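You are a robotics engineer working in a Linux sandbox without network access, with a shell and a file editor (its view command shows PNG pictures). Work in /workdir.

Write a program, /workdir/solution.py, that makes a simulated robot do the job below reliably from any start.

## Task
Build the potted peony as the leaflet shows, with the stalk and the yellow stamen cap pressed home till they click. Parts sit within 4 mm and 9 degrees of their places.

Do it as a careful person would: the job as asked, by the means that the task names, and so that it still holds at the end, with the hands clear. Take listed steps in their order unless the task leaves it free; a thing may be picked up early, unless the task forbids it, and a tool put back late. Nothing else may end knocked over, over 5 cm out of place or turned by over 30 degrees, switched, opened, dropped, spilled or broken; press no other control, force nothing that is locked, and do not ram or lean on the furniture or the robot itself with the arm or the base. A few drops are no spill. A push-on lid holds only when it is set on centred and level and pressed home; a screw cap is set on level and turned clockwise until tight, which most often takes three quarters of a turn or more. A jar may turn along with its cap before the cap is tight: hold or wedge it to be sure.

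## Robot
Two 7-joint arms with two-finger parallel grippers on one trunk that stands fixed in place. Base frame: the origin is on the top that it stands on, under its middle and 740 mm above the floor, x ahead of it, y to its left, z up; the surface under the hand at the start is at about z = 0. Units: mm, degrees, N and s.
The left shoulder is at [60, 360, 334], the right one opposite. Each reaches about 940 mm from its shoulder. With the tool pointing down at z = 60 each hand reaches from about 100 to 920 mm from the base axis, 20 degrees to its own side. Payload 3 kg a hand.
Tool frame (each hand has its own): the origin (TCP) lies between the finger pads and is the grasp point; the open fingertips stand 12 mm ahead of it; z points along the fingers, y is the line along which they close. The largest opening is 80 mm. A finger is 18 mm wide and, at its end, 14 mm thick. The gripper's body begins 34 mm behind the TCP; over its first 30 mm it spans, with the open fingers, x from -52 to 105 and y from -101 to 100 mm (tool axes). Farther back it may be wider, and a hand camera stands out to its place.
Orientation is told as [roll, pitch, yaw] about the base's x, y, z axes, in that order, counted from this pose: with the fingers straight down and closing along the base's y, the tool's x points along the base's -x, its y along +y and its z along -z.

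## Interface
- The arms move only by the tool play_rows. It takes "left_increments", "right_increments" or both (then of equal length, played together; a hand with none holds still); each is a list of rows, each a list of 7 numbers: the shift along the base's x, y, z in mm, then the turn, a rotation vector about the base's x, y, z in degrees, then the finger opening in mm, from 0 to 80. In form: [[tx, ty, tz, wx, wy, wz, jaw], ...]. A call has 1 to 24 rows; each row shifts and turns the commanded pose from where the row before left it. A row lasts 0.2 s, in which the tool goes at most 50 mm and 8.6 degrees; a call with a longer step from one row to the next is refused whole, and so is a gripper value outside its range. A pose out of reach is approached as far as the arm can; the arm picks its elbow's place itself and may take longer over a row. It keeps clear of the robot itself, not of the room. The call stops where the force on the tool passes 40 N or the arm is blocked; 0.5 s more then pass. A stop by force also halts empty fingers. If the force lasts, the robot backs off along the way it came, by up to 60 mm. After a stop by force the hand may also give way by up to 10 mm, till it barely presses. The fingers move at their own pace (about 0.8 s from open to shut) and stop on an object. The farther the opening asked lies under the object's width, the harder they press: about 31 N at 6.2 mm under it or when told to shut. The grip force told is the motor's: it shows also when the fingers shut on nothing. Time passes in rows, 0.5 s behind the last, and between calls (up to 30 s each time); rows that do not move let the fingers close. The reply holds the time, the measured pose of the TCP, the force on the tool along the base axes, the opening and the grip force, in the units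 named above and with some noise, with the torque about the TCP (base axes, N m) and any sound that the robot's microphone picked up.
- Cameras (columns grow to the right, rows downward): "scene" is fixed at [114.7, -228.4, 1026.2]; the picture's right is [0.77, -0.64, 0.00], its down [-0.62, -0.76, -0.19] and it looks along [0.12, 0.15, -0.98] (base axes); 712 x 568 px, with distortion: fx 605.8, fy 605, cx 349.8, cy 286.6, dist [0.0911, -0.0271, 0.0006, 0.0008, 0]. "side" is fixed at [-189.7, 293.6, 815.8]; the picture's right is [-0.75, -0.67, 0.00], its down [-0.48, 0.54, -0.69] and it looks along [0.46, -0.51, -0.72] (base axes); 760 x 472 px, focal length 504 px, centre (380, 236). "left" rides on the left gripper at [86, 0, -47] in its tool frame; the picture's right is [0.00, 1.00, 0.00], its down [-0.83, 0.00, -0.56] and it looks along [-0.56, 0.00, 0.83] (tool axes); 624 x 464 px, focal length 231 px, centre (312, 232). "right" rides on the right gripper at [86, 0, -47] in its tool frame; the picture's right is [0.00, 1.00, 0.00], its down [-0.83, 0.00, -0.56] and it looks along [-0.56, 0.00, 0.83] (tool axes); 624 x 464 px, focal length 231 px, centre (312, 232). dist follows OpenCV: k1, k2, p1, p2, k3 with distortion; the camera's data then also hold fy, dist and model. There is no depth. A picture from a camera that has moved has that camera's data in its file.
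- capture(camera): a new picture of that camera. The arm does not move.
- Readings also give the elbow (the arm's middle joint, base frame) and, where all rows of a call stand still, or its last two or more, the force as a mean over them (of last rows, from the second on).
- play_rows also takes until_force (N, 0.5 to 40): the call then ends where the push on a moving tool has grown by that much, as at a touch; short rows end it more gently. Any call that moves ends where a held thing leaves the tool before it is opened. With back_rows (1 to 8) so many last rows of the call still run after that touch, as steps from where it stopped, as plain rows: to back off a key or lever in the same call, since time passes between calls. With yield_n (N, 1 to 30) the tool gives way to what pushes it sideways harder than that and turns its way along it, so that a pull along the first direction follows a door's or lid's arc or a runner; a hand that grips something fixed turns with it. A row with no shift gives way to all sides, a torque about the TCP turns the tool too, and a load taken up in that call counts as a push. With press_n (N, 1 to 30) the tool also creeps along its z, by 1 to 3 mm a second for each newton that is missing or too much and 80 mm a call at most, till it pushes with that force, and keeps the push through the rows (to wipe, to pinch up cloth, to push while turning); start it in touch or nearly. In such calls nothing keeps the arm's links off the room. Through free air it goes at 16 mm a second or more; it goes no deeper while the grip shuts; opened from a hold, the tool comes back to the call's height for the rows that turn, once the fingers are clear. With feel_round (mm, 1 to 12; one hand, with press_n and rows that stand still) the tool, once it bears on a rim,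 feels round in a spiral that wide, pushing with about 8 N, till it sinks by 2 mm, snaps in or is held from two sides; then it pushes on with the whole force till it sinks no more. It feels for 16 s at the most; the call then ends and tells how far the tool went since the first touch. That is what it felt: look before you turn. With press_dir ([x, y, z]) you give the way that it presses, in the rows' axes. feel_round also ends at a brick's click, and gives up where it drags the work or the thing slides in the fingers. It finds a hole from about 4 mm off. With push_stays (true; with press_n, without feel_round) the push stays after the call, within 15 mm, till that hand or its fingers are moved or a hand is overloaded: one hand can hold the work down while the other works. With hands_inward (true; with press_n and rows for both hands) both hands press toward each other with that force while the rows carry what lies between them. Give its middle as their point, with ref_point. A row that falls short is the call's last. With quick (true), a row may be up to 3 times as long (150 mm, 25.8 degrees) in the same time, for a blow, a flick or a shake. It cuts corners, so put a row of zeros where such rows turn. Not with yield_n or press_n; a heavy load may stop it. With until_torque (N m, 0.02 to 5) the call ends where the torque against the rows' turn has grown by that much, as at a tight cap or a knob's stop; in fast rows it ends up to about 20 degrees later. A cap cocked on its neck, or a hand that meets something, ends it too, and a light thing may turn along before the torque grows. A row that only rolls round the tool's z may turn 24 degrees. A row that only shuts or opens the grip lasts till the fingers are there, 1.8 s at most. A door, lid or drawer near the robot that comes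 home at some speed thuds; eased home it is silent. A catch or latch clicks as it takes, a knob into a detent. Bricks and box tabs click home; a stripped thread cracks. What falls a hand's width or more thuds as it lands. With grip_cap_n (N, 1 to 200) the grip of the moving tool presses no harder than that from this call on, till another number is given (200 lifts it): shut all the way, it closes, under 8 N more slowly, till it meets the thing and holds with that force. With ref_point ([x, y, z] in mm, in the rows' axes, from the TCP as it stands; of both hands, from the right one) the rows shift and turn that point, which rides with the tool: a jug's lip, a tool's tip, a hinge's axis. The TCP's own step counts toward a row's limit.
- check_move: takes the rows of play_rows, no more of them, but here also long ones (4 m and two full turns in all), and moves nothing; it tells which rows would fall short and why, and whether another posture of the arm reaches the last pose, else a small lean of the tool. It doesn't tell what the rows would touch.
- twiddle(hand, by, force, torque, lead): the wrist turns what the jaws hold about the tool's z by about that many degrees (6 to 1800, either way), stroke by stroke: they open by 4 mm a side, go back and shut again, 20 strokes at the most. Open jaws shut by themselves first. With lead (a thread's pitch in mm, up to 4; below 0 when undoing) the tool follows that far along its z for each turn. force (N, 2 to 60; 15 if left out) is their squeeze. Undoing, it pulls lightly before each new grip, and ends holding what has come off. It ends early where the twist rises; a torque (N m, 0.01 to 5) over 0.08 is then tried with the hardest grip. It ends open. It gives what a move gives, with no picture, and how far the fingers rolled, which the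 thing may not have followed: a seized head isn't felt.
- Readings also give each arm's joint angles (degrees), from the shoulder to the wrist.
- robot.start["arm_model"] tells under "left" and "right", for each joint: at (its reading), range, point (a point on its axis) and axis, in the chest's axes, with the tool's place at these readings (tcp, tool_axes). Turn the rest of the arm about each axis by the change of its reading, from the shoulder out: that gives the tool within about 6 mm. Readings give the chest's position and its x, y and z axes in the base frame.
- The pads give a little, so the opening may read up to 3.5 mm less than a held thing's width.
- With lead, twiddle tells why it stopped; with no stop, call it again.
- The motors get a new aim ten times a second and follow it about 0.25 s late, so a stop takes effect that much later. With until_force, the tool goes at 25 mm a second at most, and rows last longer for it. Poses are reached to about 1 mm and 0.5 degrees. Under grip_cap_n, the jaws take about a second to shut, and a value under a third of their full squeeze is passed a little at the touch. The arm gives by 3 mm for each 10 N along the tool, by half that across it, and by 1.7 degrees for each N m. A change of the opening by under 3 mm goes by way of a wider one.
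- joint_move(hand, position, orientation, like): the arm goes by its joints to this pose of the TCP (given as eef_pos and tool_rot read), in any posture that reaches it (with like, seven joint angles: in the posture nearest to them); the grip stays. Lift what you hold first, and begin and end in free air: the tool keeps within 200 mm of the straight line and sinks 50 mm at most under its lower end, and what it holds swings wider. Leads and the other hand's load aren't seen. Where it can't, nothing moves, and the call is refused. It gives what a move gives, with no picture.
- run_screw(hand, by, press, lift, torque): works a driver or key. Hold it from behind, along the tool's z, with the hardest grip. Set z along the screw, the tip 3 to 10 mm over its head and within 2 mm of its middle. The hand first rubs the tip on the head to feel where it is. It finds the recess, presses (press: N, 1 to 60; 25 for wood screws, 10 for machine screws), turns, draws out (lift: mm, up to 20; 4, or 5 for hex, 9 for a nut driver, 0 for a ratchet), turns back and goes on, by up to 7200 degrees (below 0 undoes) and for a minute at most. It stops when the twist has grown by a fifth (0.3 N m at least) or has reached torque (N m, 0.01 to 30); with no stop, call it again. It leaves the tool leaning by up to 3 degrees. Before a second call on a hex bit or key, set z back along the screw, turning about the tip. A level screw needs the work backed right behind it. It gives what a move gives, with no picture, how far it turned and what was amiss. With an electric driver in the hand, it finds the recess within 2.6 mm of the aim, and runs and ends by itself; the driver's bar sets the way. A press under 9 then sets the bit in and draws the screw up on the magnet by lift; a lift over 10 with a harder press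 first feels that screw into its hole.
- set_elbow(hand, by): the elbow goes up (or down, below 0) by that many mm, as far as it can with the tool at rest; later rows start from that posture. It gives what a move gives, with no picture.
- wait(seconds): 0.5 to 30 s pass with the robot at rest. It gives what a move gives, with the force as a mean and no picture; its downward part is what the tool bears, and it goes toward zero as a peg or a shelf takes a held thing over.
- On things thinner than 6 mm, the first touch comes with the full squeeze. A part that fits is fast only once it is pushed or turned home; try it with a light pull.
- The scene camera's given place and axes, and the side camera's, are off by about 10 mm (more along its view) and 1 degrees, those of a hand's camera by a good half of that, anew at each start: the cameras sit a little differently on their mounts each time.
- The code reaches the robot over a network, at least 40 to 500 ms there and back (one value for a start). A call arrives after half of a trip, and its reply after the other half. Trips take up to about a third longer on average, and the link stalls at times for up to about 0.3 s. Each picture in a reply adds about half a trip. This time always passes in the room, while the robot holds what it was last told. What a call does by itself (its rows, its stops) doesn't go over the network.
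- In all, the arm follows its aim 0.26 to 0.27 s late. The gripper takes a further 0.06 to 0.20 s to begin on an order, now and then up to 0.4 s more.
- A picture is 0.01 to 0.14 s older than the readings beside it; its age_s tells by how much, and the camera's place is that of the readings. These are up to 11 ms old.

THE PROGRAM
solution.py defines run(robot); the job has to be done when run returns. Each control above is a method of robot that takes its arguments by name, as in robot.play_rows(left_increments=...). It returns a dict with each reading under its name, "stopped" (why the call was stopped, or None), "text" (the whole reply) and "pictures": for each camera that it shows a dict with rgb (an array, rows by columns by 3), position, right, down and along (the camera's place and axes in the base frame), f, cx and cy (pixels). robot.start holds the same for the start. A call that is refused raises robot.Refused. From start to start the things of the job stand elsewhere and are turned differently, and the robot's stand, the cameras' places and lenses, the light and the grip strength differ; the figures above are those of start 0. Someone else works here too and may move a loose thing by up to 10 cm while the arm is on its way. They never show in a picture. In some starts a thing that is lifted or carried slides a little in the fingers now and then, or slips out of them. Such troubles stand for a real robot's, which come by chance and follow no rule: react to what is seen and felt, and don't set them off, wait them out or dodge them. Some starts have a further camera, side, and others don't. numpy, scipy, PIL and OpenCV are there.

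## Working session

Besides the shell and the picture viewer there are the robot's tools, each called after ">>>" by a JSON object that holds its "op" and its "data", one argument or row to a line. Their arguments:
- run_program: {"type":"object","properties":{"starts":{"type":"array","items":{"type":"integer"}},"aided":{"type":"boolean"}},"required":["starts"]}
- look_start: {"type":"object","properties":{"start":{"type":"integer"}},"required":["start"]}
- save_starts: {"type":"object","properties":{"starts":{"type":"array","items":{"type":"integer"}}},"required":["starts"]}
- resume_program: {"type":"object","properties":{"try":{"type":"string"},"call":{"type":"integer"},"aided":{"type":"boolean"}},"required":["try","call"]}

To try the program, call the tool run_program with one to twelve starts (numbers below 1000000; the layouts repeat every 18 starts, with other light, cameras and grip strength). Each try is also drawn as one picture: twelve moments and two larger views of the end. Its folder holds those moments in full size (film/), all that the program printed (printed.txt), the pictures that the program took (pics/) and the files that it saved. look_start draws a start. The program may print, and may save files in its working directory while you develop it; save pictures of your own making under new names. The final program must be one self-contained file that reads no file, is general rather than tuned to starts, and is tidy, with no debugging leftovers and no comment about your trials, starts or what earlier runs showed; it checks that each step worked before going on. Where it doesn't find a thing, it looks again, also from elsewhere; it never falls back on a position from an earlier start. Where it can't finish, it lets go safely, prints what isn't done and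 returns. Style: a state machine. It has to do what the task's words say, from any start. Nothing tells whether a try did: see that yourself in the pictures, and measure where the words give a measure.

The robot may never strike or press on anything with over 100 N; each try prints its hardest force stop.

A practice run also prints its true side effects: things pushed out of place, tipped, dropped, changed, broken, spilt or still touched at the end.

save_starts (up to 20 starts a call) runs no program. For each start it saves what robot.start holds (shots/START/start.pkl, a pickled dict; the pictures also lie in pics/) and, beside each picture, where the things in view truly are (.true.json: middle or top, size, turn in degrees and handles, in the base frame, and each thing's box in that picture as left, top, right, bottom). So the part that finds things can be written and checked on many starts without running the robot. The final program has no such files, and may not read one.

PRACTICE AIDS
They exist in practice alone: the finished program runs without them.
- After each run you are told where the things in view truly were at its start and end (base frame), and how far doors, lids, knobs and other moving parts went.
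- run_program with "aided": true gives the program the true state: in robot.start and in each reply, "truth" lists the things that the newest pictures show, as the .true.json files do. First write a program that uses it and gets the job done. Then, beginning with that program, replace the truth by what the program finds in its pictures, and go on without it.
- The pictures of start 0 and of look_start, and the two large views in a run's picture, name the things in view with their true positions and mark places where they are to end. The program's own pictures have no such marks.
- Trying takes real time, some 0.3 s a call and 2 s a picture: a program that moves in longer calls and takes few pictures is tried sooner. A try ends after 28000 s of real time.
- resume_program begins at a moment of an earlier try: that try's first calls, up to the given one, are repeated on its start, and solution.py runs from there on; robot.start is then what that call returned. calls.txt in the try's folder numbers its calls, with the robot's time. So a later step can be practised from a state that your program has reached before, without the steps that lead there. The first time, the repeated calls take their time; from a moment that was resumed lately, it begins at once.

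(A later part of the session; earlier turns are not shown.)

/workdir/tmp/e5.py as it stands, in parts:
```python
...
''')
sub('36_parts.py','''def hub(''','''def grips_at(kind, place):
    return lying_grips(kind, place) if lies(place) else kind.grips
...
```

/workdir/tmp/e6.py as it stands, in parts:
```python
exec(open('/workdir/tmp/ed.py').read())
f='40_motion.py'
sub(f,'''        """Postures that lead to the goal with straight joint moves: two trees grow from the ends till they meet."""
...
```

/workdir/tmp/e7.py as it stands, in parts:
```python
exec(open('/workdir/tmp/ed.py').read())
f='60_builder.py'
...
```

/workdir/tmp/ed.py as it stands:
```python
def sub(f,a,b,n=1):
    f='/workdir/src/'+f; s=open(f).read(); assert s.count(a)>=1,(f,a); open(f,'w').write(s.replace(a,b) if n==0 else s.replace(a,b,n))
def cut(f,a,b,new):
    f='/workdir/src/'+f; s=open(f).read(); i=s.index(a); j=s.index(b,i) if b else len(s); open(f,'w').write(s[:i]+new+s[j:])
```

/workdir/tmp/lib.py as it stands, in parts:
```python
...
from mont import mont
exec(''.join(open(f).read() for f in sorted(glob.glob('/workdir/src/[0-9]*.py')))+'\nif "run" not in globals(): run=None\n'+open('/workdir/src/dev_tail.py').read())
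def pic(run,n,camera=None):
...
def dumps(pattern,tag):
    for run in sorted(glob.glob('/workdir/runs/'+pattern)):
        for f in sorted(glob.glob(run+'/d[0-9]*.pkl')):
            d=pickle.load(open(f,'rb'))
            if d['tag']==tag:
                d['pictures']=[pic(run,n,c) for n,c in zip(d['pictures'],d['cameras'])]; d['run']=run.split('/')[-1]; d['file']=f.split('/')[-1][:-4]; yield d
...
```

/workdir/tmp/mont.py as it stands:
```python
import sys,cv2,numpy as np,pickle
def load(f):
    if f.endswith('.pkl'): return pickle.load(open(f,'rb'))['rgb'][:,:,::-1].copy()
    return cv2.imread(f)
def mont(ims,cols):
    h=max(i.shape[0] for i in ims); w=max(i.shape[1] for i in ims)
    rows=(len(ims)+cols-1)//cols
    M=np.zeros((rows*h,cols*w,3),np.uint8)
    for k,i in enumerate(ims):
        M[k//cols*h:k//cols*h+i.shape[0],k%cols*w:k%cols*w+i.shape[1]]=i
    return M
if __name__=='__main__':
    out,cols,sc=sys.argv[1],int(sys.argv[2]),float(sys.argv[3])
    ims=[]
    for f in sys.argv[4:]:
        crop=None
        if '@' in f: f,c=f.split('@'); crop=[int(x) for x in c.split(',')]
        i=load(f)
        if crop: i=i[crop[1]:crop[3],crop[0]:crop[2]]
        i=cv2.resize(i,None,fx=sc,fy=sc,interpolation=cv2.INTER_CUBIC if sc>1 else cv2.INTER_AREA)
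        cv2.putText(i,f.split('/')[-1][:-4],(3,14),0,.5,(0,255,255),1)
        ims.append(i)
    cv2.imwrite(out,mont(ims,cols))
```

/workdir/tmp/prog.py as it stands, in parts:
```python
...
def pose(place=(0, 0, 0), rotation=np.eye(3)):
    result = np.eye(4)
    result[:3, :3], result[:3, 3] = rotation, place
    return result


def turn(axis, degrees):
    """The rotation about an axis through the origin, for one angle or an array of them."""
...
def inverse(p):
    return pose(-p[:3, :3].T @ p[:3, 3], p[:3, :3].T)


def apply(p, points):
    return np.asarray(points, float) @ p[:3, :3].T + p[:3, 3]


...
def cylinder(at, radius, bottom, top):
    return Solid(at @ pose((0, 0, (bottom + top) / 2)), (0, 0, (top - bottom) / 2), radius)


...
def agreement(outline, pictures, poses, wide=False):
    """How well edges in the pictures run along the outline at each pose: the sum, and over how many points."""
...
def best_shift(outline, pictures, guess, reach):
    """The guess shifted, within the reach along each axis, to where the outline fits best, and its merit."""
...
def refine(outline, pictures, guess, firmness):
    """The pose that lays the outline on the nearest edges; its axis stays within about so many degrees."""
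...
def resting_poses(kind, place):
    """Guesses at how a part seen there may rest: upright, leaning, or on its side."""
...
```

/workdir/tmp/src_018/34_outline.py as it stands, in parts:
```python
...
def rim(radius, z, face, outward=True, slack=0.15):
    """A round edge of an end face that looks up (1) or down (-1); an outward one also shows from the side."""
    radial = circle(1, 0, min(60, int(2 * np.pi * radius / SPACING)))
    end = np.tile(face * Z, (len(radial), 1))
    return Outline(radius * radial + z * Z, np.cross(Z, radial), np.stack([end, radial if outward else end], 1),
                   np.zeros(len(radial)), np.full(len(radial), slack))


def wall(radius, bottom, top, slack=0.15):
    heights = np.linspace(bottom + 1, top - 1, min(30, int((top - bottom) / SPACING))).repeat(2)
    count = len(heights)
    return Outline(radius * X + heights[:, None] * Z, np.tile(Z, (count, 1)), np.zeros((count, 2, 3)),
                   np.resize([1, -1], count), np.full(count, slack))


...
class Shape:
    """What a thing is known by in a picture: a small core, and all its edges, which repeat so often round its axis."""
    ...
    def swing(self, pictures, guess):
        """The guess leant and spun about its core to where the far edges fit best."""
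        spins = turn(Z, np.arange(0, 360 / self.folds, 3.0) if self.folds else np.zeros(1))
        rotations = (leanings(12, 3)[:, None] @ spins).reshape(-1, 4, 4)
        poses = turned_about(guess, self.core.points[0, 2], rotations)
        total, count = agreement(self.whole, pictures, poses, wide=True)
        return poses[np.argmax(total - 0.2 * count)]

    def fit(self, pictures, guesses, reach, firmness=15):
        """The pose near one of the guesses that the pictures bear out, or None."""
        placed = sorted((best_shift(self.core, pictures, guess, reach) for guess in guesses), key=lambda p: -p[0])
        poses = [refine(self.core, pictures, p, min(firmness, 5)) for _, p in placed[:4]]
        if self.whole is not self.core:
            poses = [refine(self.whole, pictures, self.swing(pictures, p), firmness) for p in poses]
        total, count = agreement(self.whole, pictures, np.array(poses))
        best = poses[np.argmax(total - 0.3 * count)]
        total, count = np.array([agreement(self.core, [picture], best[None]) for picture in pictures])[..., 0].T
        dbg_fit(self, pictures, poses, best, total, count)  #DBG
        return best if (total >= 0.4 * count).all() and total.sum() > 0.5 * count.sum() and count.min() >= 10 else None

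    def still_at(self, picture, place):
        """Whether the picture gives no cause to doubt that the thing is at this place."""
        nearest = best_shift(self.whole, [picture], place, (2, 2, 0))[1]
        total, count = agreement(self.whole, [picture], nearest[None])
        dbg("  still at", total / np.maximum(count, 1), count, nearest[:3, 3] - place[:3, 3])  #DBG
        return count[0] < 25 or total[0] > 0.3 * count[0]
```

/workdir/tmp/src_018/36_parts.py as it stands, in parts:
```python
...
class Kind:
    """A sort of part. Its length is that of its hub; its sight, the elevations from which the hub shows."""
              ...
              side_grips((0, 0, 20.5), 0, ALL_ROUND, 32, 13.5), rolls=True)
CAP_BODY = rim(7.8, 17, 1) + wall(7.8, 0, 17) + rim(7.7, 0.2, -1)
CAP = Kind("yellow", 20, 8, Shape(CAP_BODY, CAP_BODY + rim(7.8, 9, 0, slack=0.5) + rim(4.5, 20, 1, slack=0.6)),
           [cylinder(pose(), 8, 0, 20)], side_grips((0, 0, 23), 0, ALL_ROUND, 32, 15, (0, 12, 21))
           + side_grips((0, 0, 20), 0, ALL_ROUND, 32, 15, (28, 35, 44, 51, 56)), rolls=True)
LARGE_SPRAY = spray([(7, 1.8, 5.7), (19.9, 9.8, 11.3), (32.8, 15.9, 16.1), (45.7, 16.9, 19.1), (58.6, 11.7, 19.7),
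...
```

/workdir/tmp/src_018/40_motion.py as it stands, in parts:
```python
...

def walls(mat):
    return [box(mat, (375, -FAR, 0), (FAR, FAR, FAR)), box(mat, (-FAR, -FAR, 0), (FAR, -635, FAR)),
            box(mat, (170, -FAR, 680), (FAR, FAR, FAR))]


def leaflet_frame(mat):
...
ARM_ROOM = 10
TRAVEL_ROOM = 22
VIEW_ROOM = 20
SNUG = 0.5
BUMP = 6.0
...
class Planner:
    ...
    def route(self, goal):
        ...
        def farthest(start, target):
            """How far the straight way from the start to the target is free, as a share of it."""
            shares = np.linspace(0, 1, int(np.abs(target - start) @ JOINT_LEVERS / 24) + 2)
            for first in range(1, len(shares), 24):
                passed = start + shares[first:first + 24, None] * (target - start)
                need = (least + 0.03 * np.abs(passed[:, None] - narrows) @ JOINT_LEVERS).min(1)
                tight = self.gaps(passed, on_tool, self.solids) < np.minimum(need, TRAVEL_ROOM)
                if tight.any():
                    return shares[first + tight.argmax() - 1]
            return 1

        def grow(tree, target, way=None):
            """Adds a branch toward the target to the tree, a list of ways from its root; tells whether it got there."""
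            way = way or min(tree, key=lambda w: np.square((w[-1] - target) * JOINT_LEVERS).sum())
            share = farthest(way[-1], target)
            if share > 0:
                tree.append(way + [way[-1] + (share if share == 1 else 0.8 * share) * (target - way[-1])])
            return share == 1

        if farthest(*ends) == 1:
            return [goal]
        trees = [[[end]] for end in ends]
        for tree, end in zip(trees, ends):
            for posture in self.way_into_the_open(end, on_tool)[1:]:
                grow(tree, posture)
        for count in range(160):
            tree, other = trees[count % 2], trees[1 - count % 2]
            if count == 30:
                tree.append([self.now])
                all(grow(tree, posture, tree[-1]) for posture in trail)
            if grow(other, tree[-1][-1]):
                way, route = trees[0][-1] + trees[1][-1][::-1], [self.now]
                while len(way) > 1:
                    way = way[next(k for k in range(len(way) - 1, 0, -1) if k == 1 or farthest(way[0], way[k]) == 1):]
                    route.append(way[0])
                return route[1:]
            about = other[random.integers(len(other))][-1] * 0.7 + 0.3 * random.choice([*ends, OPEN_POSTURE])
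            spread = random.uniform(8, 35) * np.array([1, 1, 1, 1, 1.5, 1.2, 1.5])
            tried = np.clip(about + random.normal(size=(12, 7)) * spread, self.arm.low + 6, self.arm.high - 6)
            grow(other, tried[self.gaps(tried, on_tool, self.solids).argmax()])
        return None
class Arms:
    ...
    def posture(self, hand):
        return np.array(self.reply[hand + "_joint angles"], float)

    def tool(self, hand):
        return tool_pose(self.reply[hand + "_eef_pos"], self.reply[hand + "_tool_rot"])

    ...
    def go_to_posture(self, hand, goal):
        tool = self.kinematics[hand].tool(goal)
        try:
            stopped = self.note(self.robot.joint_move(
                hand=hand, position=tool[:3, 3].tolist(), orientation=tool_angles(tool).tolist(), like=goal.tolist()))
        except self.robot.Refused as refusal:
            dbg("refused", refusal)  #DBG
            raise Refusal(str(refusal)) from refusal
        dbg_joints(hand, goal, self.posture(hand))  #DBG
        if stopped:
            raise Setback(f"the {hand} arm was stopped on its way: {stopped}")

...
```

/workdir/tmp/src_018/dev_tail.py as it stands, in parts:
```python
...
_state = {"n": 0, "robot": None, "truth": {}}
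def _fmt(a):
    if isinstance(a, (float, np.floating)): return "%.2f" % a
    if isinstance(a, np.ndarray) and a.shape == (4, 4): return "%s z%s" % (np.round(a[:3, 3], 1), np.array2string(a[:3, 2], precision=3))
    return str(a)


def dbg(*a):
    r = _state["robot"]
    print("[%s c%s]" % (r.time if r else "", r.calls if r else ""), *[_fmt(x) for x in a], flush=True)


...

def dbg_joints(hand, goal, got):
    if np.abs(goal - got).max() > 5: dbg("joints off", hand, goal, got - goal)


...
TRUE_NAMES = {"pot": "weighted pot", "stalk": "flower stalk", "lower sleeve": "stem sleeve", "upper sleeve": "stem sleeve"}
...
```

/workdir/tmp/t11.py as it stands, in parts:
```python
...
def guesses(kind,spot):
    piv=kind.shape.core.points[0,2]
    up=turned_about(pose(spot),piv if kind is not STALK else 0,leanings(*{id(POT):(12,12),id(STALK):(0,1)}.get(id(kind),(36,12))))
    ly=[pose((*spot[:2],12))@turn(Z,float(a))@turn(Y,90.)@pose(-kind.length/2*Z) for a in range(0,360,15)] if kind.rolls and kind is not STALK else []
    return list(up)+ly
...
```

```bash
cd /workdir; head -c 1500 runs/019_start22/printed.txt; cat > tmp/t47.py <<'EOF'
exec(open('/workdir/tmp/lib.py').read())
dbg_fit=lambda *a:None
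def merit(shape,pics,p):
    t,c=agreement(shape.whole,pics,p[None]); return (t-.3*c)[0]
for d in dumps('01[78]_*','aim'):
    k=PARTS[d['name']]
    if not k.rolls or k is STALK or (d['run']=='018_start18' and k is CAP): continue
    pics=d['pictures']; tool=d['tool']; g=d['guess']
    t=[x for x in pics[0].truth if x['name']==TRUE_NAMES.get(d['name'],d['name']) and x['centre'][2]>290]
    out=[]
    for f in (d['found'],):
        e=inverse(tool)[:3,:3]@np.cross(g[:3,2],f[:3,2])*57.3; out.append('free x%5.1f y%5.1f m%3.0f'%(e[0],e[1],merit(k.shape,pics,f)))
    p=refine(k.shape.whole,pics,best_shift(k.shape.core,pics,g,(12,12,12))[1],0.3)
    print(d['run'][2:],d['name'][:7],'true tilt',t and t[0]['tilt'],out,'fixed m%3.0f'%merit(k.shape,pics,p),'foot free-fixed',(d['found'][:3,3]-p[:3,3]).round(1))
EOF
python3 tmp/t47.py
```

```text
start 1176.3 [314.6, 44.2, 277.7] [-0.1, -1.4, 1.1] snap stopped in row 12 (right hand): the force on the tool changed by as much as was asked; the commanded pose now lies on the row's line, as far along as 
time: 1176.3
left_eef_pos: [400.2, 329.9, 420.3]
left_tool_rot: [-0.1, -0.1, -0.1]
left_force: [0.1, -1.4, 0.3]
left_ft_torque: [-0.01, -0.03, -0.02]
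left_opening: 79.6
left_finger_force: 0.0
left_joint angles: [36.7, -44.5, -24.0, 141.8, -16.8, 80.4, 21.8]
left_elbow: [-53.6, 488.4, 609.6]
right_eef_pos: [314.6, 44.2, 277.7]
right_tool_rot: [0.0, -0.3, 30.2]
right_force: [-0.1, -1.4, 1.1]
right_ft_torque: [0.0, 0.0, 0.01]
right_opening: 0.1
right_finger_force: 19.2
right_joint angles: [51.9, -8.3, 5.8, 136.7, 0.9, 51.2, 26.9]
right_elbow: [74.2, -326.5, 657.9]
right joints allow a turn about the tool's z of: [90.0, -240.0]
chest position: [-0.0, -0.0, 334.1]
chest axes: [[1.0, 0.0, 0.0], [0.0, 1.0, 0.0], [0.0, 0.0, 1.0]]
head pan, tilt: [4.7, 63.5]
heard: snap
stopped in row 12 (right hand): the force on the tool changed by as much as was asked; the commanded pose now lies on the row's 
['stopped', 'text', 'time', 'left_eef_pos', 'left_tool_rot', 'left_force', 'left_ft_torque', 'left_opening', 'left_finger_force', 'left_joint angles', 'left_elbow', 'right_eef_pos', 'right_tool_rot', 'right_force', 'right_ft_torque', 'right_opening', 'right_finger_force', 'right_joint angles', 'right_elbow', "right joints allow a turn about the tool's z of", 'chest position', 'chest axes'7_start17 lower s true tilt 1 ['free x -0.2 y -0.2 m 60'] fixed m 60 foot free-fixed [-0.  0.  0.]
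7_start17 upper s true tilt 0 ['free x -0.3 y  1.8 m 97'] fixed m 95 foot free-fixed [0.2 0.3 0.1]
7_start17 stamen  true tilt 0 ['free x -2.0 y  1.4 m 43'] fixed m 43 foot free-fixed [-0.2 -0.1  0.2]
7_start2 lower s true tilt 1 ['free x  0.9 y -4.0 m 61'] fixed m 55 foot free-fixed [-0.3 -0.5  0.1]
7_start2 upper s true tilt 0 ['free x -0.1 y -0.1 m 51'] fixed m 51 foot free-fixed [-0.  0. -0.]
7_start7 lower s true tilt 0 ['free x -0.2 y  1.2 m 60'] fixed m 62 foot free-fixed [0.1 0.1 0.2]
7_start7 upper s true tilt 0 ['free x -0.1 y  0.0 m 65'] fixed m 65 foot free-fixed [ 0.1 -0.   0. ]
7_start7 stamen  true tilt 1 ['free x  0.7 y  3.0 m 25'] fixed m 22 foot free-fixed [ 0.2 -0.3  0.3]
7_start9 lower s true tilt 0 ['free x  0.6 y  1.3 m 77'] fixed m 70 foot free-fixed [ 0.1 -0.2  0.2]
7_start9 upper s true tilt 179 ['free x  0.0 y  3.7 m 94'] fixed m 84 foot free-fixed [-0.5  0.7  0.1]
8_start18 lower s true tilt 0 ['free x -0.4 y  1.7 m 55'] fixed m 53 foot free-fixed [-0.  -0.3  0.2]
8_start18 upper s true tilt 179 ['free x  0.2 y  2.9 m 78'] fixed m 71 foot free-fixed [-0.1  0.6  0.1]
8_start22 lower s true tilt 0 ['free x -0.2 y  1.8 m 45'] fixed m 42 foot free-fixed [0.  0.4 0.1]
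8_start22 upper s true tilt 0 ['free x  1.3 y  2.5 m 63'] fixed m 52 foot free-fixed [ 0.2 -0.2  0.5]
8_start22 stamen  true tilt 0 ['free x -0.1 y  0.6 m 36'] fixed m 36 foot free-fixed [ 0.  -0.1  0.1]
8_start22 stamen  true tilt 0 ['free x -0.1 y  1.2 m 32'] fixed m 33 foot free-fixed [ 0.  -0.2  0.2]
8_start22 stamen  true tilt 0 ['free x -0.1 y  1.3 m 32'] fixed m 32 foot free-fixed [ 0.  -0.1  0.2]
8_start24 lower s true tilt 0 ['free x -0.1 y  0.2 m 54'] fixed m 54 foot free-fixed [-0. -0.  0.]
8_start24 upper s true tilt 0 ['free x  0.4 y  1.9 m 53'] fixed m 50 foot free-fixed [-0.   0.3  0.1]
8_start24 stamen  true tilt 1 ['free x  1.4 y  1.0 m 38'] fixed m 38 foot free-fixed [ 0.  -0.2  0. ]
8_start28 lower s true tilt 180 ['free x  0.0 y  1.5 m106'] fixed m103 foot free-fixed [0.1 0.4 0.1]
8_start28 upper s true tilt 0 ['free x  0.7 y  0.3 m 57'] fixed m 55 foot free-fixed [ 0.2 -0.1  0.1]
8_start28 stamen  true tilt 1 ['free x  0.4 y  0.3 m 43'] fixed m 41 foot free-fixed [-0.  0.  0.]
8_start33 lower s true tilt 0 ['free x -4.2 y -3.8 m 60'] fixed m 59 foot free-fixed [ 0.1  0.3 -0.7]
```

```bash
cd /workdir; cat > tmp/e8.py <<'EOF'
exec(open('/workdir/tmp/ed.py').read())
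f='40_motion.py'
sub(f,'''def walls(mat):
    return [box(mat, (375, -FAR, 0), (FAR, FAR, FAR)), box(mat, (-FAR, -FAR, 0), (FAR, -635, FAR)),
            box(mat, (170, -FAR, 680), (FAR, FAR, FAR))]
''','''def walls(mat):
    """The walls and the shelf, and the room behind the robot, which it does not see."""
    return [box(mat, (375, -FAR, 0), (FAR, FAR, FAR)), box(mat, (-FAR, -FAR, 0), (FAR, -635, FAR)),
            box(mat, (170, -FAR, 680), (FAR, FAR, FAR)), box(pose(), (-FAR, -FAR, 0), (-300, FAR, FAR))]
''')
sub(f,'TRAVEL_ROOM = 22\n','TRAVEL_ROOM = 22\nTIGHT_ROOM = 9\n')
sub(f,'np.minimum(need, TRAVEL_ROOM)','np.minimum(need, room)')
sub(f,'''        if farthest(*ends) == 1:
            return [goal]
''','''        room = TRAVEL_ROOM
        if farthest(*ends) == 1:
            return [goal]
''')
sub(f,'''        for count in range(160):''','''        for count in range(220):''')
sub(f,'''                all(grow(tree, posture, tree[-1]) for posture in trail)
''','''                all(grow(tree, posture, tree[-1]) for posture in trail)
            elif count == 70:
                room = TIGHT_ROOM
''')
sub(f,'''            dbg("refused", refusal)  #DBG
''','''            dbg_joints(hand, goal, self.posture(hand), True)  #DBG
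''')
sub(f,'''        tool = self.kinematics[hand].tool(goal)
        try:''','''        tool = self.kinematics[hand].tool(goal)
        _state["from"] = self.posture(hand)  #DBG
        try:''')
sub('dev_tail.py','''def dbg_joints(hand, goal, got):
    if np.abs(goal - got).max() > 5: dbg("joints off", hand, goal, got - goal)
''','''def dbg_joints(hand, goal, got, refused=False):
    if _state["robot"].save:
        open("moves.txt", "a").write(" ".join([hand, str(int(refused))] + ["%.1f" % x for x in np.r_[_state["from"], goal, got]]) + "\\n")
    if refused: dbg("refused", hand, _state["from"].round(), goal.round())
    elif np.abs(goal - got).max() > 15: dbg("joints off", hand, goal, got - goal)
''')
f='34_outline.py'
cut(f,'    def fit(self, pictures, guesses, reach, firmness=15):','    def still_at(','''    def merit(self, pictures, place):
        total, count = agreement(self.whole, pictures, place[None])
        return total[0] - 0.3 * count[0]

    def fit(self, pictures, guesses, reach, firmness=15):
        """The pose near one of the guesses that the pictures bear out, or None; what was expected needs less proof."""
        placed = sorted((best_shift(self.core, pictures, guess, reach) for guess in guesses), key=lambda p: -p[0])
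        poses = [refine(self.core, pictures, p, min(firmness, 5)) for _, p in placed[:4]]
        if self.whole is not self.core:
            poses = [refine(self.whole, pictures, self.swing(pictures, p), firmness) for p in poses]
        best = max(poses, key=lambda p: self.merit(pictures, p))
        total, count = np.array([agreement(self.core, [picture], best[None]) for picture in pictures])[..., 0].T
        surprise = np.linalg.norm(apply(best - guesses[0], self.core.points[0] * Z))
        need = count * (0.38 if len(guesses) == 1 and surprise < 2.5 else 0.5)
        dbg_fit(self, pictures, poses, best, total, count)  #DBG
        return best if (total >= 0.8 * need).all() and total.sum() > need.sum() and count.min() >= 10 else None

''')
f='36_parts.py'
cut(f,'CAP_BODY = ','           [cylinder(pose(), 8, 0, 20)]','''CAP_BODY = rim(7.8, 17, 1) + wall(7.8, 0, 17) + rim(7.7, 0.2, -1)
CAP_BORE = rim(4.5, 0, -1, False)
CAP = Kind("yellow", 20, 8, Shape(CAP_BODY, CAP_BODY + rim(7.8, 8.7, 0, slack=0.5) + CAP_BORE + CAP_BORE),
''')
EOF
python3 tmp/e8.py; cat > tmp/t48.py <<'EOF'
exec(open('/workdir/tmp/lib.py').read())
dbg_fit=lambda *a:None
def rev(p,L=17.2): return p@pose(L*Z)@turn(X,180.)
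ims=[]
for d in dumps('01[4-8]_*','find'):
    if d['name']!='stamen cap': continue
    pics=d['pictures']; t=[x for x in pics[0].truth if x['name']=='stamen cap']
    f=CAP.shape.fit(pics,resting_poses(CAP,d['guess']),(15,15,9))
    if f is None: print(d['run'],d['file'],None); continue
    c=[refine(CAP.shape.whole,pics,p,5) for p in (f,rev(f))]
    tt=t and t[0]; 
    bore=[agreement(CAP_BORE,pics,p[None]) for p in c]
    print(d['run'][2:],d['file'],tt and (tt['centre'],tt['tilt'],tt['yaw']),[(_fmt(p[:3,2].round(1)),round(CAP.shape.merit(pics,p)),'bore %.0f/%d'%(b[0][0],b[1][0]),'mid',apply(p,10*Z).round().tolist()) for p,b in zip(c,bore)])
EOF
python3 tmp/t48.py
```

```text
7_start17 d034 ([440.0, -233.0, 18.0], 0, -87.0) [('[-0. -0.  1.]', 109, 'bore 0/0', 'mid', [440.0, -233.0, 18.0]), ('[ 0.  0. -1.]', 105, 'bore 12/42', 'mid', [440.0, -233.0, 15.0])]
7_start7 d032 ([306.0, -146.0, 18.0], 0, 43.0) [('[-0.  0.  1.]', 106, 'bore 0/0', 'mid', [306.0, -146.0, 18.0]), ('[ 0.  0. -1.]', 90, 'bore 6/42', 'mid', [306.0, -146.0, 16.0])]
8_start18 d038 ([159.0, 138.0, 8.0], 90, -90.0) [('[-1.   0.   0.1]', 73, 'bore 13/21', 'mid', [159.0, 137.0, 8.0]), ('[ 1.   0.  -0.1]', 62, 'bore 6/21', 'mid', [162.0, 137.0, 8.0])]
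8_start18 d039 ([362.0, 145.0, 16.0], 90, -150.0) [('[-0.5  0.9 -0. ]', 83, 'bore 16/21', 'mid', [362.0, 146.0, 16.0]), ('[ 0.5 -0.9  0. ]', 46, 'bore -2/21', 'mid', [363.0, 143.0, 16.0])]
8_start18 d040 ([362.0, 142.0, 16.0], 90, -150.0) [('[ 0.5 -0.9 -0. ]', 60, 'bore 0/0', 'mid', [364.0, 140.0, 16.0]), ('[-0.5  0.9  0. ]', 54, 'bore 0/0', 'mid', [362.0, 143.0, 16.0])]
8_start18 d041 ([344.0, 143.0, 18.0], 180, 133.0) [('[-0.  0.  1.]', 105, 'bore 0/0', 'mid', [344.0, 143.0, 20.0]), ('[ 0.  0. -1.]', 172, 'bore 46/42', 'mid', [344.0, 143.0, 17.0])]
8_start18 d043 ([363.0, 143.0, 18.0], 180, 165.0) [('[-0.  0.  1.]', 111, 'bore 0/0', 'mid', [363.0, 143.0, 20.0]), ('[ 0. -0. -1.]', 176, 'bore 46/42', 'mid', [363.0, 143.0, 17.0])]
8_start22 d003 ([346.0, -73.0, 18.0], 0, -45.0) [('[-0.  0.  1.]', 96, 'bore 0/0', 'mid', [346.0, -73.0, 18.0]), ('[-0. -0. -1.]', 71, 'bore 1/42', 'mid', [346.0, -73.0, 16.0])]
8_start22 d031 ([346.0, -73.0, 18.0], 0, -45.0) [('[-0.  0.  1.]', 102, 'bore 0/0', 'mid', [346.0, -73.0, 18.0]), ('[-0. -0. -1.]', 105, 'bore 15/42', 'mid', [346.0, -73.0, 16.0])]
8_start24 d033 ([601.0, -142.0, 10.0], 0, -62.0) [('[-0. -0.  1.]', 83, 'bore 0/0', 'mid', [601.0, -141.0, 10.0]), ('[ 0. -0. -1.]', 56, 'bore 0/42', 'mid', [601.0, -141.0, 7.0])]
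8_start24 d034 ([353.0, -107.0, 18.0], 0, 23.0) [('[-0.  0.  1.]', 105, 'bore 0/0', 'mid', [352.0, -106.0, 18.0]), ('[ 0. -0. -1.]', 77, 'bore -1/42', 'mid', [352.0, -106.0, 16.0])]
8_start28 d033 ([312.0, 15.0, 18.0], 0, 38.0) [('[-0.  0.  1.]', 103, 'bore 0/0', 'mid', [312.0, 15.0, 18.0]), ('[ 0. -0. -1.]', 96, 'bore 9/42', 'mid', [312.0, 15.0, 15.0])]
8_start33 d003 ([201.0, -41.0, 8.0], 90, -70.0) [('[-0.9 -0.3  0. ]', 62, 'bore 12/21', 'mid', [201.0, -41.0, 8.0]), ('[ 0.9  0.3 -0. ]', 56, 'bore 4/21', 'mid', [203.0, -40.0, 8.0])]
8_start33 d004 ([201.0, -41.0, 8.0], 90, -70.0) [('[-0.9 -0.4  0. ]', 61, 'bore 7/21', 'mid', [201.0, -41.0, 7.0]), ('[ 0.9  0.4 -0. ]', 53, 'bore 3/21', 'mid', [203.0, -40.0, 7.0])]
8_start33 d005 ([201.0, -41.0, 8.0], 90, -70.0) [('[-0.9 -0.3  0. ]', 86, 'bore 14/21', 'mid', [201.0, -41.0, 7.0]), ('[ 0.9  0.3 -0.1]', 70, 'bore 4/21', 'mid', [203.0, -40.0, 8.0])]
8_start33 d006 ([201.0, -41.0, 8.0], 90, -70.0) [('[ 0.9  0.3 -0.1]', 38, 'bore 2/21', 'mid', [203.0, -40.0, 7.0]), ('[-0.9 -0.4  0. ]', 41, 'bore 0/0', 'mid', [200.0, -41.0, 7.0])]
8_start33 d007 ([201.0, -41.0, 8.0], 90, -70.0) [('[-0.9 -0.3  0. ]', 81, 'bore 15/21', 'mid', [201.0, -41.0, 7.0]), ('[ 0.9  0.3 -0.1]', 57, 'bore 1/21', 'mid', [203.0, -40.0, 7.0])]
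```

```bash
cd /workdir; ls; wc -l src/*; cat build.py; ls runs | tail -30; cat tmp/ed.py; cat tmp/lib.py
```

```text
build.py
dev
pics
runs
shots
solution.py
src
start0
tmp
   163 src/10_geometry.py
   137 src/20_arm.py
   131 src/30_camera.py
   181 src/34_outline.py
   173 src/36_parts.py
   417 src/40_motion.py
   183 src/50_survey.py
   593 src/60_builder.py
    53 src/dev_collect.py
   129 src/dev_tail.py
  2160 total
import sys,glob,re
mode=sys.argv[1]
extra=sys.argv[2:]
files=sorted(glob.glob('/workdir/src/[0-9]*.py'))
s=''.join(open(f).read() for f in files)
if mode=='final':
    s=''.join(l for l in s.splitlines(True) if not l.rstrip().endswith('#DBG'))
    open('/workdir/solution.py','w').write(s.rstrip('\n')+'\n')
else:
    s+=''.join(open(f).read() for f in extra)+open('/workdir/src/dev_tail.py').read()
    open('/workdir/solution.py' if mode=='dev' else '/workdir/tmp/prog.py','w').write(s)
compile(s,'solution','exec')
005_start17
006_start17
007_start17
008_start17
009_start17
010_start17
011_start0
011_start1
011_start12
012_start1
012_start12
012_start17
012_start2
012_start4
012_start7
013_start1
014_start1
015_start17
016_start4
017_start17
017_start2
017_start7
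017_start9
018_start18
018_start19
018_start22
018_start24
018_start28
018_start33
019_start22
def sub(f,a,b,n=1):
    f='/workdir/src/'+f; s=open(f).read(); assert s.count(a)>=1,(f,a); open(f,'w').write(s.replace(a,b) if n==0 else s.replace(a,b,n))
def cut(f,a,b,new):
    f='/workdir/src/'+f; s=open(f).read(); i=s.index(a); j=s.index(b,i) if b else len(s); open(f,'w').write(s[:i]+new+s[j:])
import sys,glob,pickle,time,subprocess
sys.path[:0]=['/workdir/tmp']
from mont import mont
exec(''.join(open(f).read() for f in sorted(glob.glob('/workdir/src/[0-9]*.py')))+'\nif "run" not in globals(): run=None\n'+open('/workdir/src/dev_tail.py').read())
def pic(run,n,camera=None):
    d=pickle.load(open(f'{run}/p{n:03d}.pkl','rb')); p=Picture.__new__(Picture); p.__dict__.update(d); p.rgb=cv2.imdecode(d['png'],1)
    if camera is not None: p.camera=camera
    return p
def dumps(pattern,tag):
    for run in sorted(glob.glob('/workdir/runs/'+pattern)):
        for f in sorted(glob.glob(run+'/d[0-9]*.pkl')):
            d=pickle.load(open(f,'rb'))
            if d['tag']==tag:
                d['pictures']=[pic(run,n,c) for n,c in zip(d['pictures'],d['cameras'])]; d['run']=run.split('/')[-1]; d['file']=f.split('/')[-1][:-4]; yield d
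def label(im,t):
    im=np.ascontiguousarray(im); cv2.putText(im,t,(3,13),0,.42,(0,255,255),1); return im
def zoom(p,X,half=22,size=240,gamma=.7):
    uv=p.project(np.array(X,float)); r=half*p.focal/apply(inverse(p.camera),X)[2]
    M=np.array([[2*r/size,0,uv[0]-r],[0,2*r/size,uv[1]-r]])
    im=cv2.warpAffine(p.rgb[:,:,::-1],M,(size,size),flags=cv2.INTER_CUBIC|cv2.WARP_INVERSE_MAP)
    return (255*(im/255.)**gamma).astype(np.uint8),(lambda q:(q-uv+r)*size/(2*r))
def save(ims,cols,name='a'): cv2.imwrite(f'/workdir/tmp/{name}.png',mont(ims,cols))
def overlay(p,outline,P,half=22,size=240,X=None,text=''):
    X=apply(P,outline.points[0]*Z) if X is None else X
    im,m=zoom(p,X,half,size); im=np.ascontiguousarray(im)
    _,px,_,sh=outline.seen(p,P[None])
    for q in m(px[0][sh[0]]): cv2.circle(im,(int(q[0]*4),int(q[1]*4)),3,(255,0,255) if outline.__dict__.get('c') is None else (0,255,255),-1,shift=2)
    return label(im,text)
def tpose(t,h):
    c=np.array(t['centre'],float)
    if 'spray' in t['name']: c-=heading(t['yaw'])*(17 if 'large' in t['name'] else 12)
    c[2]=t['foot_top_z'][0]
    return pose(c)@turn(Z,float(t['yaw']))
```

```bash
cd /workdir; cat src/10_geometry.py src/20_arm.py
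```

```text
"""Builds the potted peony of the leaflet.

Lengths are in mm and angles in degrees; a pose is a 4 x 4 matrix in the base frame. The pose of a part has its
origin in the middle of the part's foot and its z along the part's bore, upward in the finished plant.
"""
import itertools
from dataclasses import dataclass, replace
from functools import cached_property

import cv2
import numpy as np
from scipy.interpolate import CubicSpline
from scipy.optimize import least_squares
from scipy.spatial.distance import cdist
from scipy.spatial.transform import Rotation

X, Y, Z = np.eye(3)
FAR = 3000
PLENTY = 45
HANDS = ("left", "right")
OTHER = {"left": "right", "right": "left"}
SIDE = {"left": 1, "right": -1}


class Setback(Exception):
    """A step did not work; the state machine decides how to go on."""


class Refusal(Setback):
    """A move was not made, for want of a free way or because the robot would not make it."""


# ---------------------------------------------------------------------------------------------------- geometry

def unit(v):
    return np.asarray(v, float) / np.linalg.norm(v, axis=-1, keepdims=True)


def angle_between(a, b):
    return np.degrees(np.arccos(np.clip(np.sum(unit(a) * unit(b), -1), -1, 1)))


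def heading(azimuth, elevation=0.0):
    a, e = np.broadcast_arrays(np.radians(azimuth), np.radians(elevation))
    return np.stack([np.cos(a) * np.cos(e), np.sin(a) * np.cos(e), np.sin(e)], -1)


def azimuth_of(v):
    return np.degrees(np.arctan2(v[1], v[0]))


def pose(place=(0, 0, 0), rotation=np.eye(3)):
    result = np.eye(4)
    result[:3, :3], result[:3, 3] = rotation, place
    return result


def turn(axis, degrees):
    """The rotation about an axis through the origin, for one angle or an array of them."""
    x, y, z = unit(axis)
    k = np.array([[0, -z, y], [z, 0, -x], [-y, x, 0]])
    a = np.radians(degrees)[..., None, None]
    result = np.zeros(np.shape(degrees) + (4, 4)) + np.eye(4)
    result[..., :3, :3] += np.sin(a) * k + (1 - np.cos(a)) * (k @ k)
    return result


def inverse(p):
    return pose(-p[:3, :3].T @ p[:3, 3], p[:3, :3].T)


def apply(p, points):
    return np.asarray(points, float) @ p[:3, :3].T + p[:3, 3]


def shifted(p, by):
    return pose(p[:3, 3] + by, p[:3, :3])


def with_axis(p, axis):
    """The pose turned the shortest way, about its origin, so that its z lies along the axis."""
    across = np.cross(p[:3, 2], unit(axis))
    if np.linalg.norm(across) < 1e-9:
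        across = p[:3, 0]
    return pose(p[:3, 3], turn(across, angle_between(p[:3, 2], axis))[:3, :3] @ p[:3, :3])


def difference(a, b):
    """The shift and the rotation vector that lead from pose a to pose b."""
    return b[:3, 3] - a[:3, 3], Rotation.from_matrix(b[:3, :3] @ a[:3, :3].T).as_rotvec(degrees=True)


def between(a, b, share):
    shift, twist = difference(a, b)
    return pose(a[:3, 3] + share * shift, Rotation.from_rotvec(share * twist, degrees=True).as_matrix() @ a[:3, :3])


def circle(radius, z, count):
    return heading(np.arange(count) * 360 / count) * radius + z * Z


def balls(start, end, count, radius):
    """A row of spheres, each given as x, y, z and radius."""
    return np.c_[np.linspace(start, end, count), np.full(count, float(radius))]


def moved_balls(p, spheres):
    return np.c_[apply(p, spheres[:, :3]), spheres[:, 3]]


@dataclass
class Solid:
    """A box with rounded upright edges; with no width and depth, a cylinder."""
    at: np.ndarray
    half: tuple
    radius: float = 0.0


class Solids:
    """A number of solids, laid out for measuring against all of them at once."""

    def __init__(self, solids):
        self.at = np.reshape([s.at for s in solids], (-1, 4, 4))
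        self.half, self.radius = np.reshape([s.half for s in solids], (-1, 3)), np.array([s.radius for s in solids])
        span = np.einsum("sij,sj->si", np.abs(self.at[:, :3, :3]), self.half + self.radius[:, None] * (X + Y)) + PLENTY
        self.low, self.high = self.at[:, :3, 3] - span, self.at[:, :3, 3] + span

    def clearances(self, centres, radii):
        """The least room, up to PLENTY, between the solids and each row of spheres."""
        points, sizes = centres.reshape(-1, 3), np.broadcast_to(radii, centres.shape[:-1]).ravel()
        near = np.ones((len(self.at), len(points)), bool)
        for axis, low, high in zip(points.T, self.low.T, self.high.T):
            near &= (axis + sizes > low[:, None]) & (axis - sizes < high[:, None])
        s, p = np.nonzero(near)
        x, y, z = (np.abs(np.einsum("nij,ni->nj", self.at[s, :3, :3], points[p] - self.at[s, :3, 3])) - self.half[s]).T
        flat = np.hypot(np.maximum(x, 0), np.maximum(y, 0)) + np.minimum(np.maximum(x, y), 0) - self.radius[s]
        apart = np.hypot(np.maximum(flat, 0), np.maximum(z, 0)) + np.minimum(np.maximum(flat, z), 0)
        room = np.full(len(points), float(PLENTY))
        np.minimum.at(room, p, apart - sizes[p])
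        return room.reshape(centres.shape[:-1]).min(-1)


def sphere_clearances(spheres, centres, radii):
    """The least room, up to PLENTY, between these spheres and each row of others."""
    points, sizes = centres.reshape(-1, 3), np.broadcast_to(radii, centres.shape[:-1]).reshape(-1, 1)
    low, high = spheres[:, :3] - spheres[:, 3:] - PLENTY, spheres[:, :3] + spheres[:, 3:] + PLENTY
    met = ((high > (points - sizes).min(0)) & (low < (points + sizes).max(0))).all(1)
    room = np.full(len(points), float(PLENTY))
    if met.any():
        near = ((points + sizes > low[met].min(0)) & (points - sizes < high[met].max(0))).all(1)
        room[near] = (cdist(points[near], spheres[met, :3]) - spheres[met, 3]).min(1) - sizes[near, 0]
    return np.minimum(room.reshape(centres.shape[:-1]).min(-1), PLENTY)


def box(at, low, high):
    low, high = np.array(low, float), np.array(high, float)
    return Solid(at @ pose((low + high) / 2), tuple((high - low) / 2))


def cylinder(at, radius, bottom, top):
    return Solid(at @ pose((0, 0, (bottom + top) / 2)), (0, 0, (top - bottom) / 2), radius)


# ---------------------------------------------------------------------------------------------------- the arm's shape

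DOWN = np.diag([-1.0, 1.0, -1.0])
FINGERTIP = 12.5
LINKS = [(0, 333, 0), (0, 0, -90), (0, 316, 90), (82.5, 0, 90), (-82.5, 384, -90), (0, 0, 90), (88, 0, 90)]
FLANGE_TO_TOOL = pose((0, 0, 207)) @ turn(Z, 135.0)
JOINT_SIGNS = {"left": (-1, 1, -1, -1, -1, -1, -1), "right": (1, 1, 1, -1, 1, -1, 1)}
JOINT_ZEROS = np.array([0, 0, 0, 0, 0, 180, 45.0])
JOINT_LEVERS = np.array([11, 12, 8, 10, 4.5, 5, 2.2])
LINK_BALLS = [
    np.r_[balls((-12, 0, 10), (-75, 0, 10), 2, 100), balls((0, 0, 110), (0, 0, 110), 1, 70)],
    np.r_[balls((0, -75, 0), (0, -25, 0), 2, 66), balls((0, -10, -90), (0, 0, -160), 2, 66)],
    np.r_[balls((0, 0, 75), (0, 0, 25), 2, 66), balls((0, -90, 15), (0, -170, 0), 3, 66)],
    np.r_[balls((0, 0, -100), (20, 10, -55), 2, 64), balls((82, 55, 0), (82, 15, 0), 2, 64)],
    np.r_[balls((0, 0, 55), (0, 0, 15), 2, 64), balls((-82, 100, 0), (-60, 55, 10), 2, 64)],
    np.r_[balls((0, 0, -225), (0, 25, -185), 2, 62), balls((0, 65, -145), (0, 85, -55), 4, 44),
          balls((0, 78, 0), (0, 35, 0), 2, 58)],
    np.r_[balls((0, 0, 5), (45, 5, 5), 2, 55), balls((88, 35, 0), (88, -15, 0), 3, 54)],
    np.r_[balls((0, 0, 78), (0, 0, 78), 1, 52), balls((-52, -52, 80), (52, 52, 80), 5, 32)],
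]
LINK_MIRRORS = [(1, -1, 1, 1), (1, -1, 1, 1), (1, 1, -1, 1), (1, -1, 1, 1), (1, 1, -1, 1), (1, -1, 1, 1),
                (1, 1, -1, 1), (1, 1, 1, 1)]
PALM_BALLS = np.r_[
    balls((0, -70, -67), (0, 70, -67), 7, 33), balls((0, -72, -96), (0, 72, -96), 5, 35),
    balls((11, -89, -45), (11, 89, -45), 9, 12), balls((-11, -89, -45), (-11, 89, -45), 9, 12),
    balls((0, -88, -62), (0, -88, -110), 3, 19), balls((0, 88, -62), (0, 88, -110), 3, 19),
    balls((-41, -11, -54), (-41, -11, -76), 2, 14), balls((-41, 11, -54), (-41, 11, -76), 2, 14)]
CAMERA_BALLS = np.r_[balls((95, -8, -64), (95, 8, -64), 2, 21.5), balls((74, 0, -77), (44, 0, -94), 3, 12)]
WRIST_BALLS = balls((0, 0, -130), (0, 0, -205), 2, 50)
FINGER_BALLS = np.r_[
    balls((-7, 2, FINGERTIP - 2), (7, 2, FINGERTIP - 2), 2, 2),
    balls((-7, 12, FINGERTIP - 2), (7, 12, FINGERTIP - 2), 2, 2),
    balls((0, 7, 3), (0, 8, -6), 2, 8.5), balls((0, 14, -17), (0, 17, -28), 2, 11)]


def hand_balls(opening):
    finger = FINGER_BALLS + [0, opening / 2, 0, 0]
    return np.r_[PALM_BALLS, CAMERA_BALLS, finger, finger * [1, -1, 1, 1]]


def tool_pose(place, angles):
    return pose(place, Rotation.from_euler("xyz", angles, degrees=True).as_matrix() @ DOWN)


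def tool_angles(p):
    r = p[:3, :3] @ DOWN
    pitch = np.arctan2(-r[2, 0], np.hypot(r[0, 0], r[1, 0]))
    yaw = np.arctan2(r[1, 0], r[0, 0])
    rest = turn(Z, -np.degrees(yaw))[:3, :3] @ r
    return np.degrees([np.arctan2(-rest[1, 2], rest[1, 1]), pitch, yaw])


class Kinematics:
    """One arm's joints: where its links are, and which postures reach a pose."""

    def __init__(self, hand, start):
        model = start["arm_model"][hand]
        self.signs = np.array(JOINT_SIGNS[hand])
        self.low, self.high = np.array(model["range"], float).T
        self.shoulder = np.add(model["point"][0], start["chest position"])
        self.foot = pose(self.shoulder - LINKS[0][1] * Z)
        self.link_balls = [b * (mirror if hand == "left" else 1) for b, mirror in zip(LINK_BALLS, LINK_MIRRORS)]
        self.mounts = np.array([turn(X, float(twist)) @ pose((length, 0, height)) for length, height, twist in LINKS])

    def frames(self, postures):
        """The poses of the foot, the seven links and the tool, for each posture."""
        turns = self.mounts @ turn(Z, np.atleast_2d(postures) * self.signs + JOINT_ZEROS)
        chain = [np.broadcast_to(self.foot, (len(turns), 4, 4))]
        for joint in range(7):
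            chain.append(chain[-1] @ turns[:, joint])
        return np.stack(chain + [chain[-1] @ FLANGE_TO_TOOL], 1)

    def tool(self, posture):
        return self.frames(posture)[0, -1]

    def slack(self, postures):
        """How far the joint nearest to its limit is from it."""
        return np.minimum(postures - self.low, self.high - postures).min(-1)

    def solutions(self, tool):
        """All postures that reach the tool pose, for a row of angles of the last joint."""
        def rz(a):
            return turn(Z, np.degrees(a))[..., :3, :3]

        quarter = np.array([X, -Z, Y])
        offset, upper, fore, wrist = LINKS[3][0], LINKS[2][1], LINKS[4][1], LINKS[6][0]
        flange = tool @ inverse(FLANGE_TO_TOOL)
        q7 = np.radians(np.arange(-160, 161, 4.0))
        r6 = flange[:3, :3] @ rz(-q7) @ quarter.T
        reach = self.shoulder - flange[:3, 3] + wrist * r6[:, :, 0]
        a, b = np.hypot(offset, upper), np.hypot(offset, fore)
        bend = (a * a + b * b - (reach ** 2).sum(1)) / (2 * a * b)
        q4 = np.arccos(np.clip(bend, -1, 1)) - np.pi - np.arctan(offset / upper) - np.arctan(offset / fore)
        ux = offset - offset * np.cos(q4) - upper * np.sin(q4)
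        uy = offset * np.sin(q4) - upper * np.cos(q4) - fore
        seen = np.einsum("nij,ni->nj", r6, reach)
        sine = seen[:, 2] / ux
        possible = (np.abs(bend) < 1) & (np.abs(sine) < 1)
        found = []
        for q5 in np.arcsin(np.clip(sine, -1, 1)), np.pi - np.arcsin(np.clip(sine, -1, 1)):
            q6 = np.arctan2(uy, ux * np.cos(q5)) - np.arctan2(seen[:, 1], seen[:, 0])
            r3 = r6 @ rz(-q6) @ quarter.T @ rz(-q5) @ quarter @ rz(-q4) @ quarter.T
            q1, q2 = np.arctan2(r3[:, 1, 2], r3[:, 0, 2]), np.arccos(np.clip(r3[:, 2, 2], -1, 1))
            q3 = np.arctan2(r3[:, 2, 1], -r3[:, 2, 0])
            for shoulder in (q1, q2, q3), (q1 + np.pi, -q2, q3 + np.pi):
                found.append(np.stack([*shoulder, q4, q5, q6, q7], 1)[possible])
        middle = (self.low + self.high) / 2
        postures = ((np.degrees(np.concatenate(found)) - JOINT_ZEROS) * self.signs - middle + 180) % 360 - 180 + middle
        return postures[self.slack(postures) > 3]

    def follow(self, posture, tools):
        """The postures that the arm passes when the tool goes through the poses, or None where it cannot."""
        passed = [posture]
        for tool in tools:
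            for _ in range(7):
                frames = self.frames(posture)[0]
                miss = np.concatenate(difference(frames[-1], tool))
                if np.abs(miss).max() < 0.1:
                    break
                axes = frames[1:8, :3, 2] * self.signs[:, None]
                rates = np.c_[np.radians(np.cross(axes, frames[-1, :3, 3] - frames[1:8, :3, 3])), axes]
                willing = rates * np.clip(np.minimum(posture - self.low, self.high - posture) / 20, 0.05, 1)[:, None]
                posture = posture + willing @ np.linalg.solve(rates.T @ willing + 1e-3 * np.eye(6), miss)
            if np.abs(miss).max() > 0.1 or self.slack(posture) < 3 or np.linalg.norm(posture - passed[-1]) > 25:
                return None
            passed.append(posture)
        return np.array(passed[1:])

    def body(self, postures, on_tool):
        """Centres and radii of the spheres of the arm and of what rides on its tool, and the link of each."""
        frames, groups = self.frames(postures), self.link_balls + [on_tool]
        centres = [g[:, :3] @ frames[:, k, :3, :3].transpose(0, 2, 1) + frames[:, k, None, :3, 3]
                   for k, g in enumerate(groups)]
        links = np.repeat(np.arange(len(groups)), [len(g) for g in groups])
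        return np.concatenate(centres, 1), np.concatenate(groups)[:, 3], links
```

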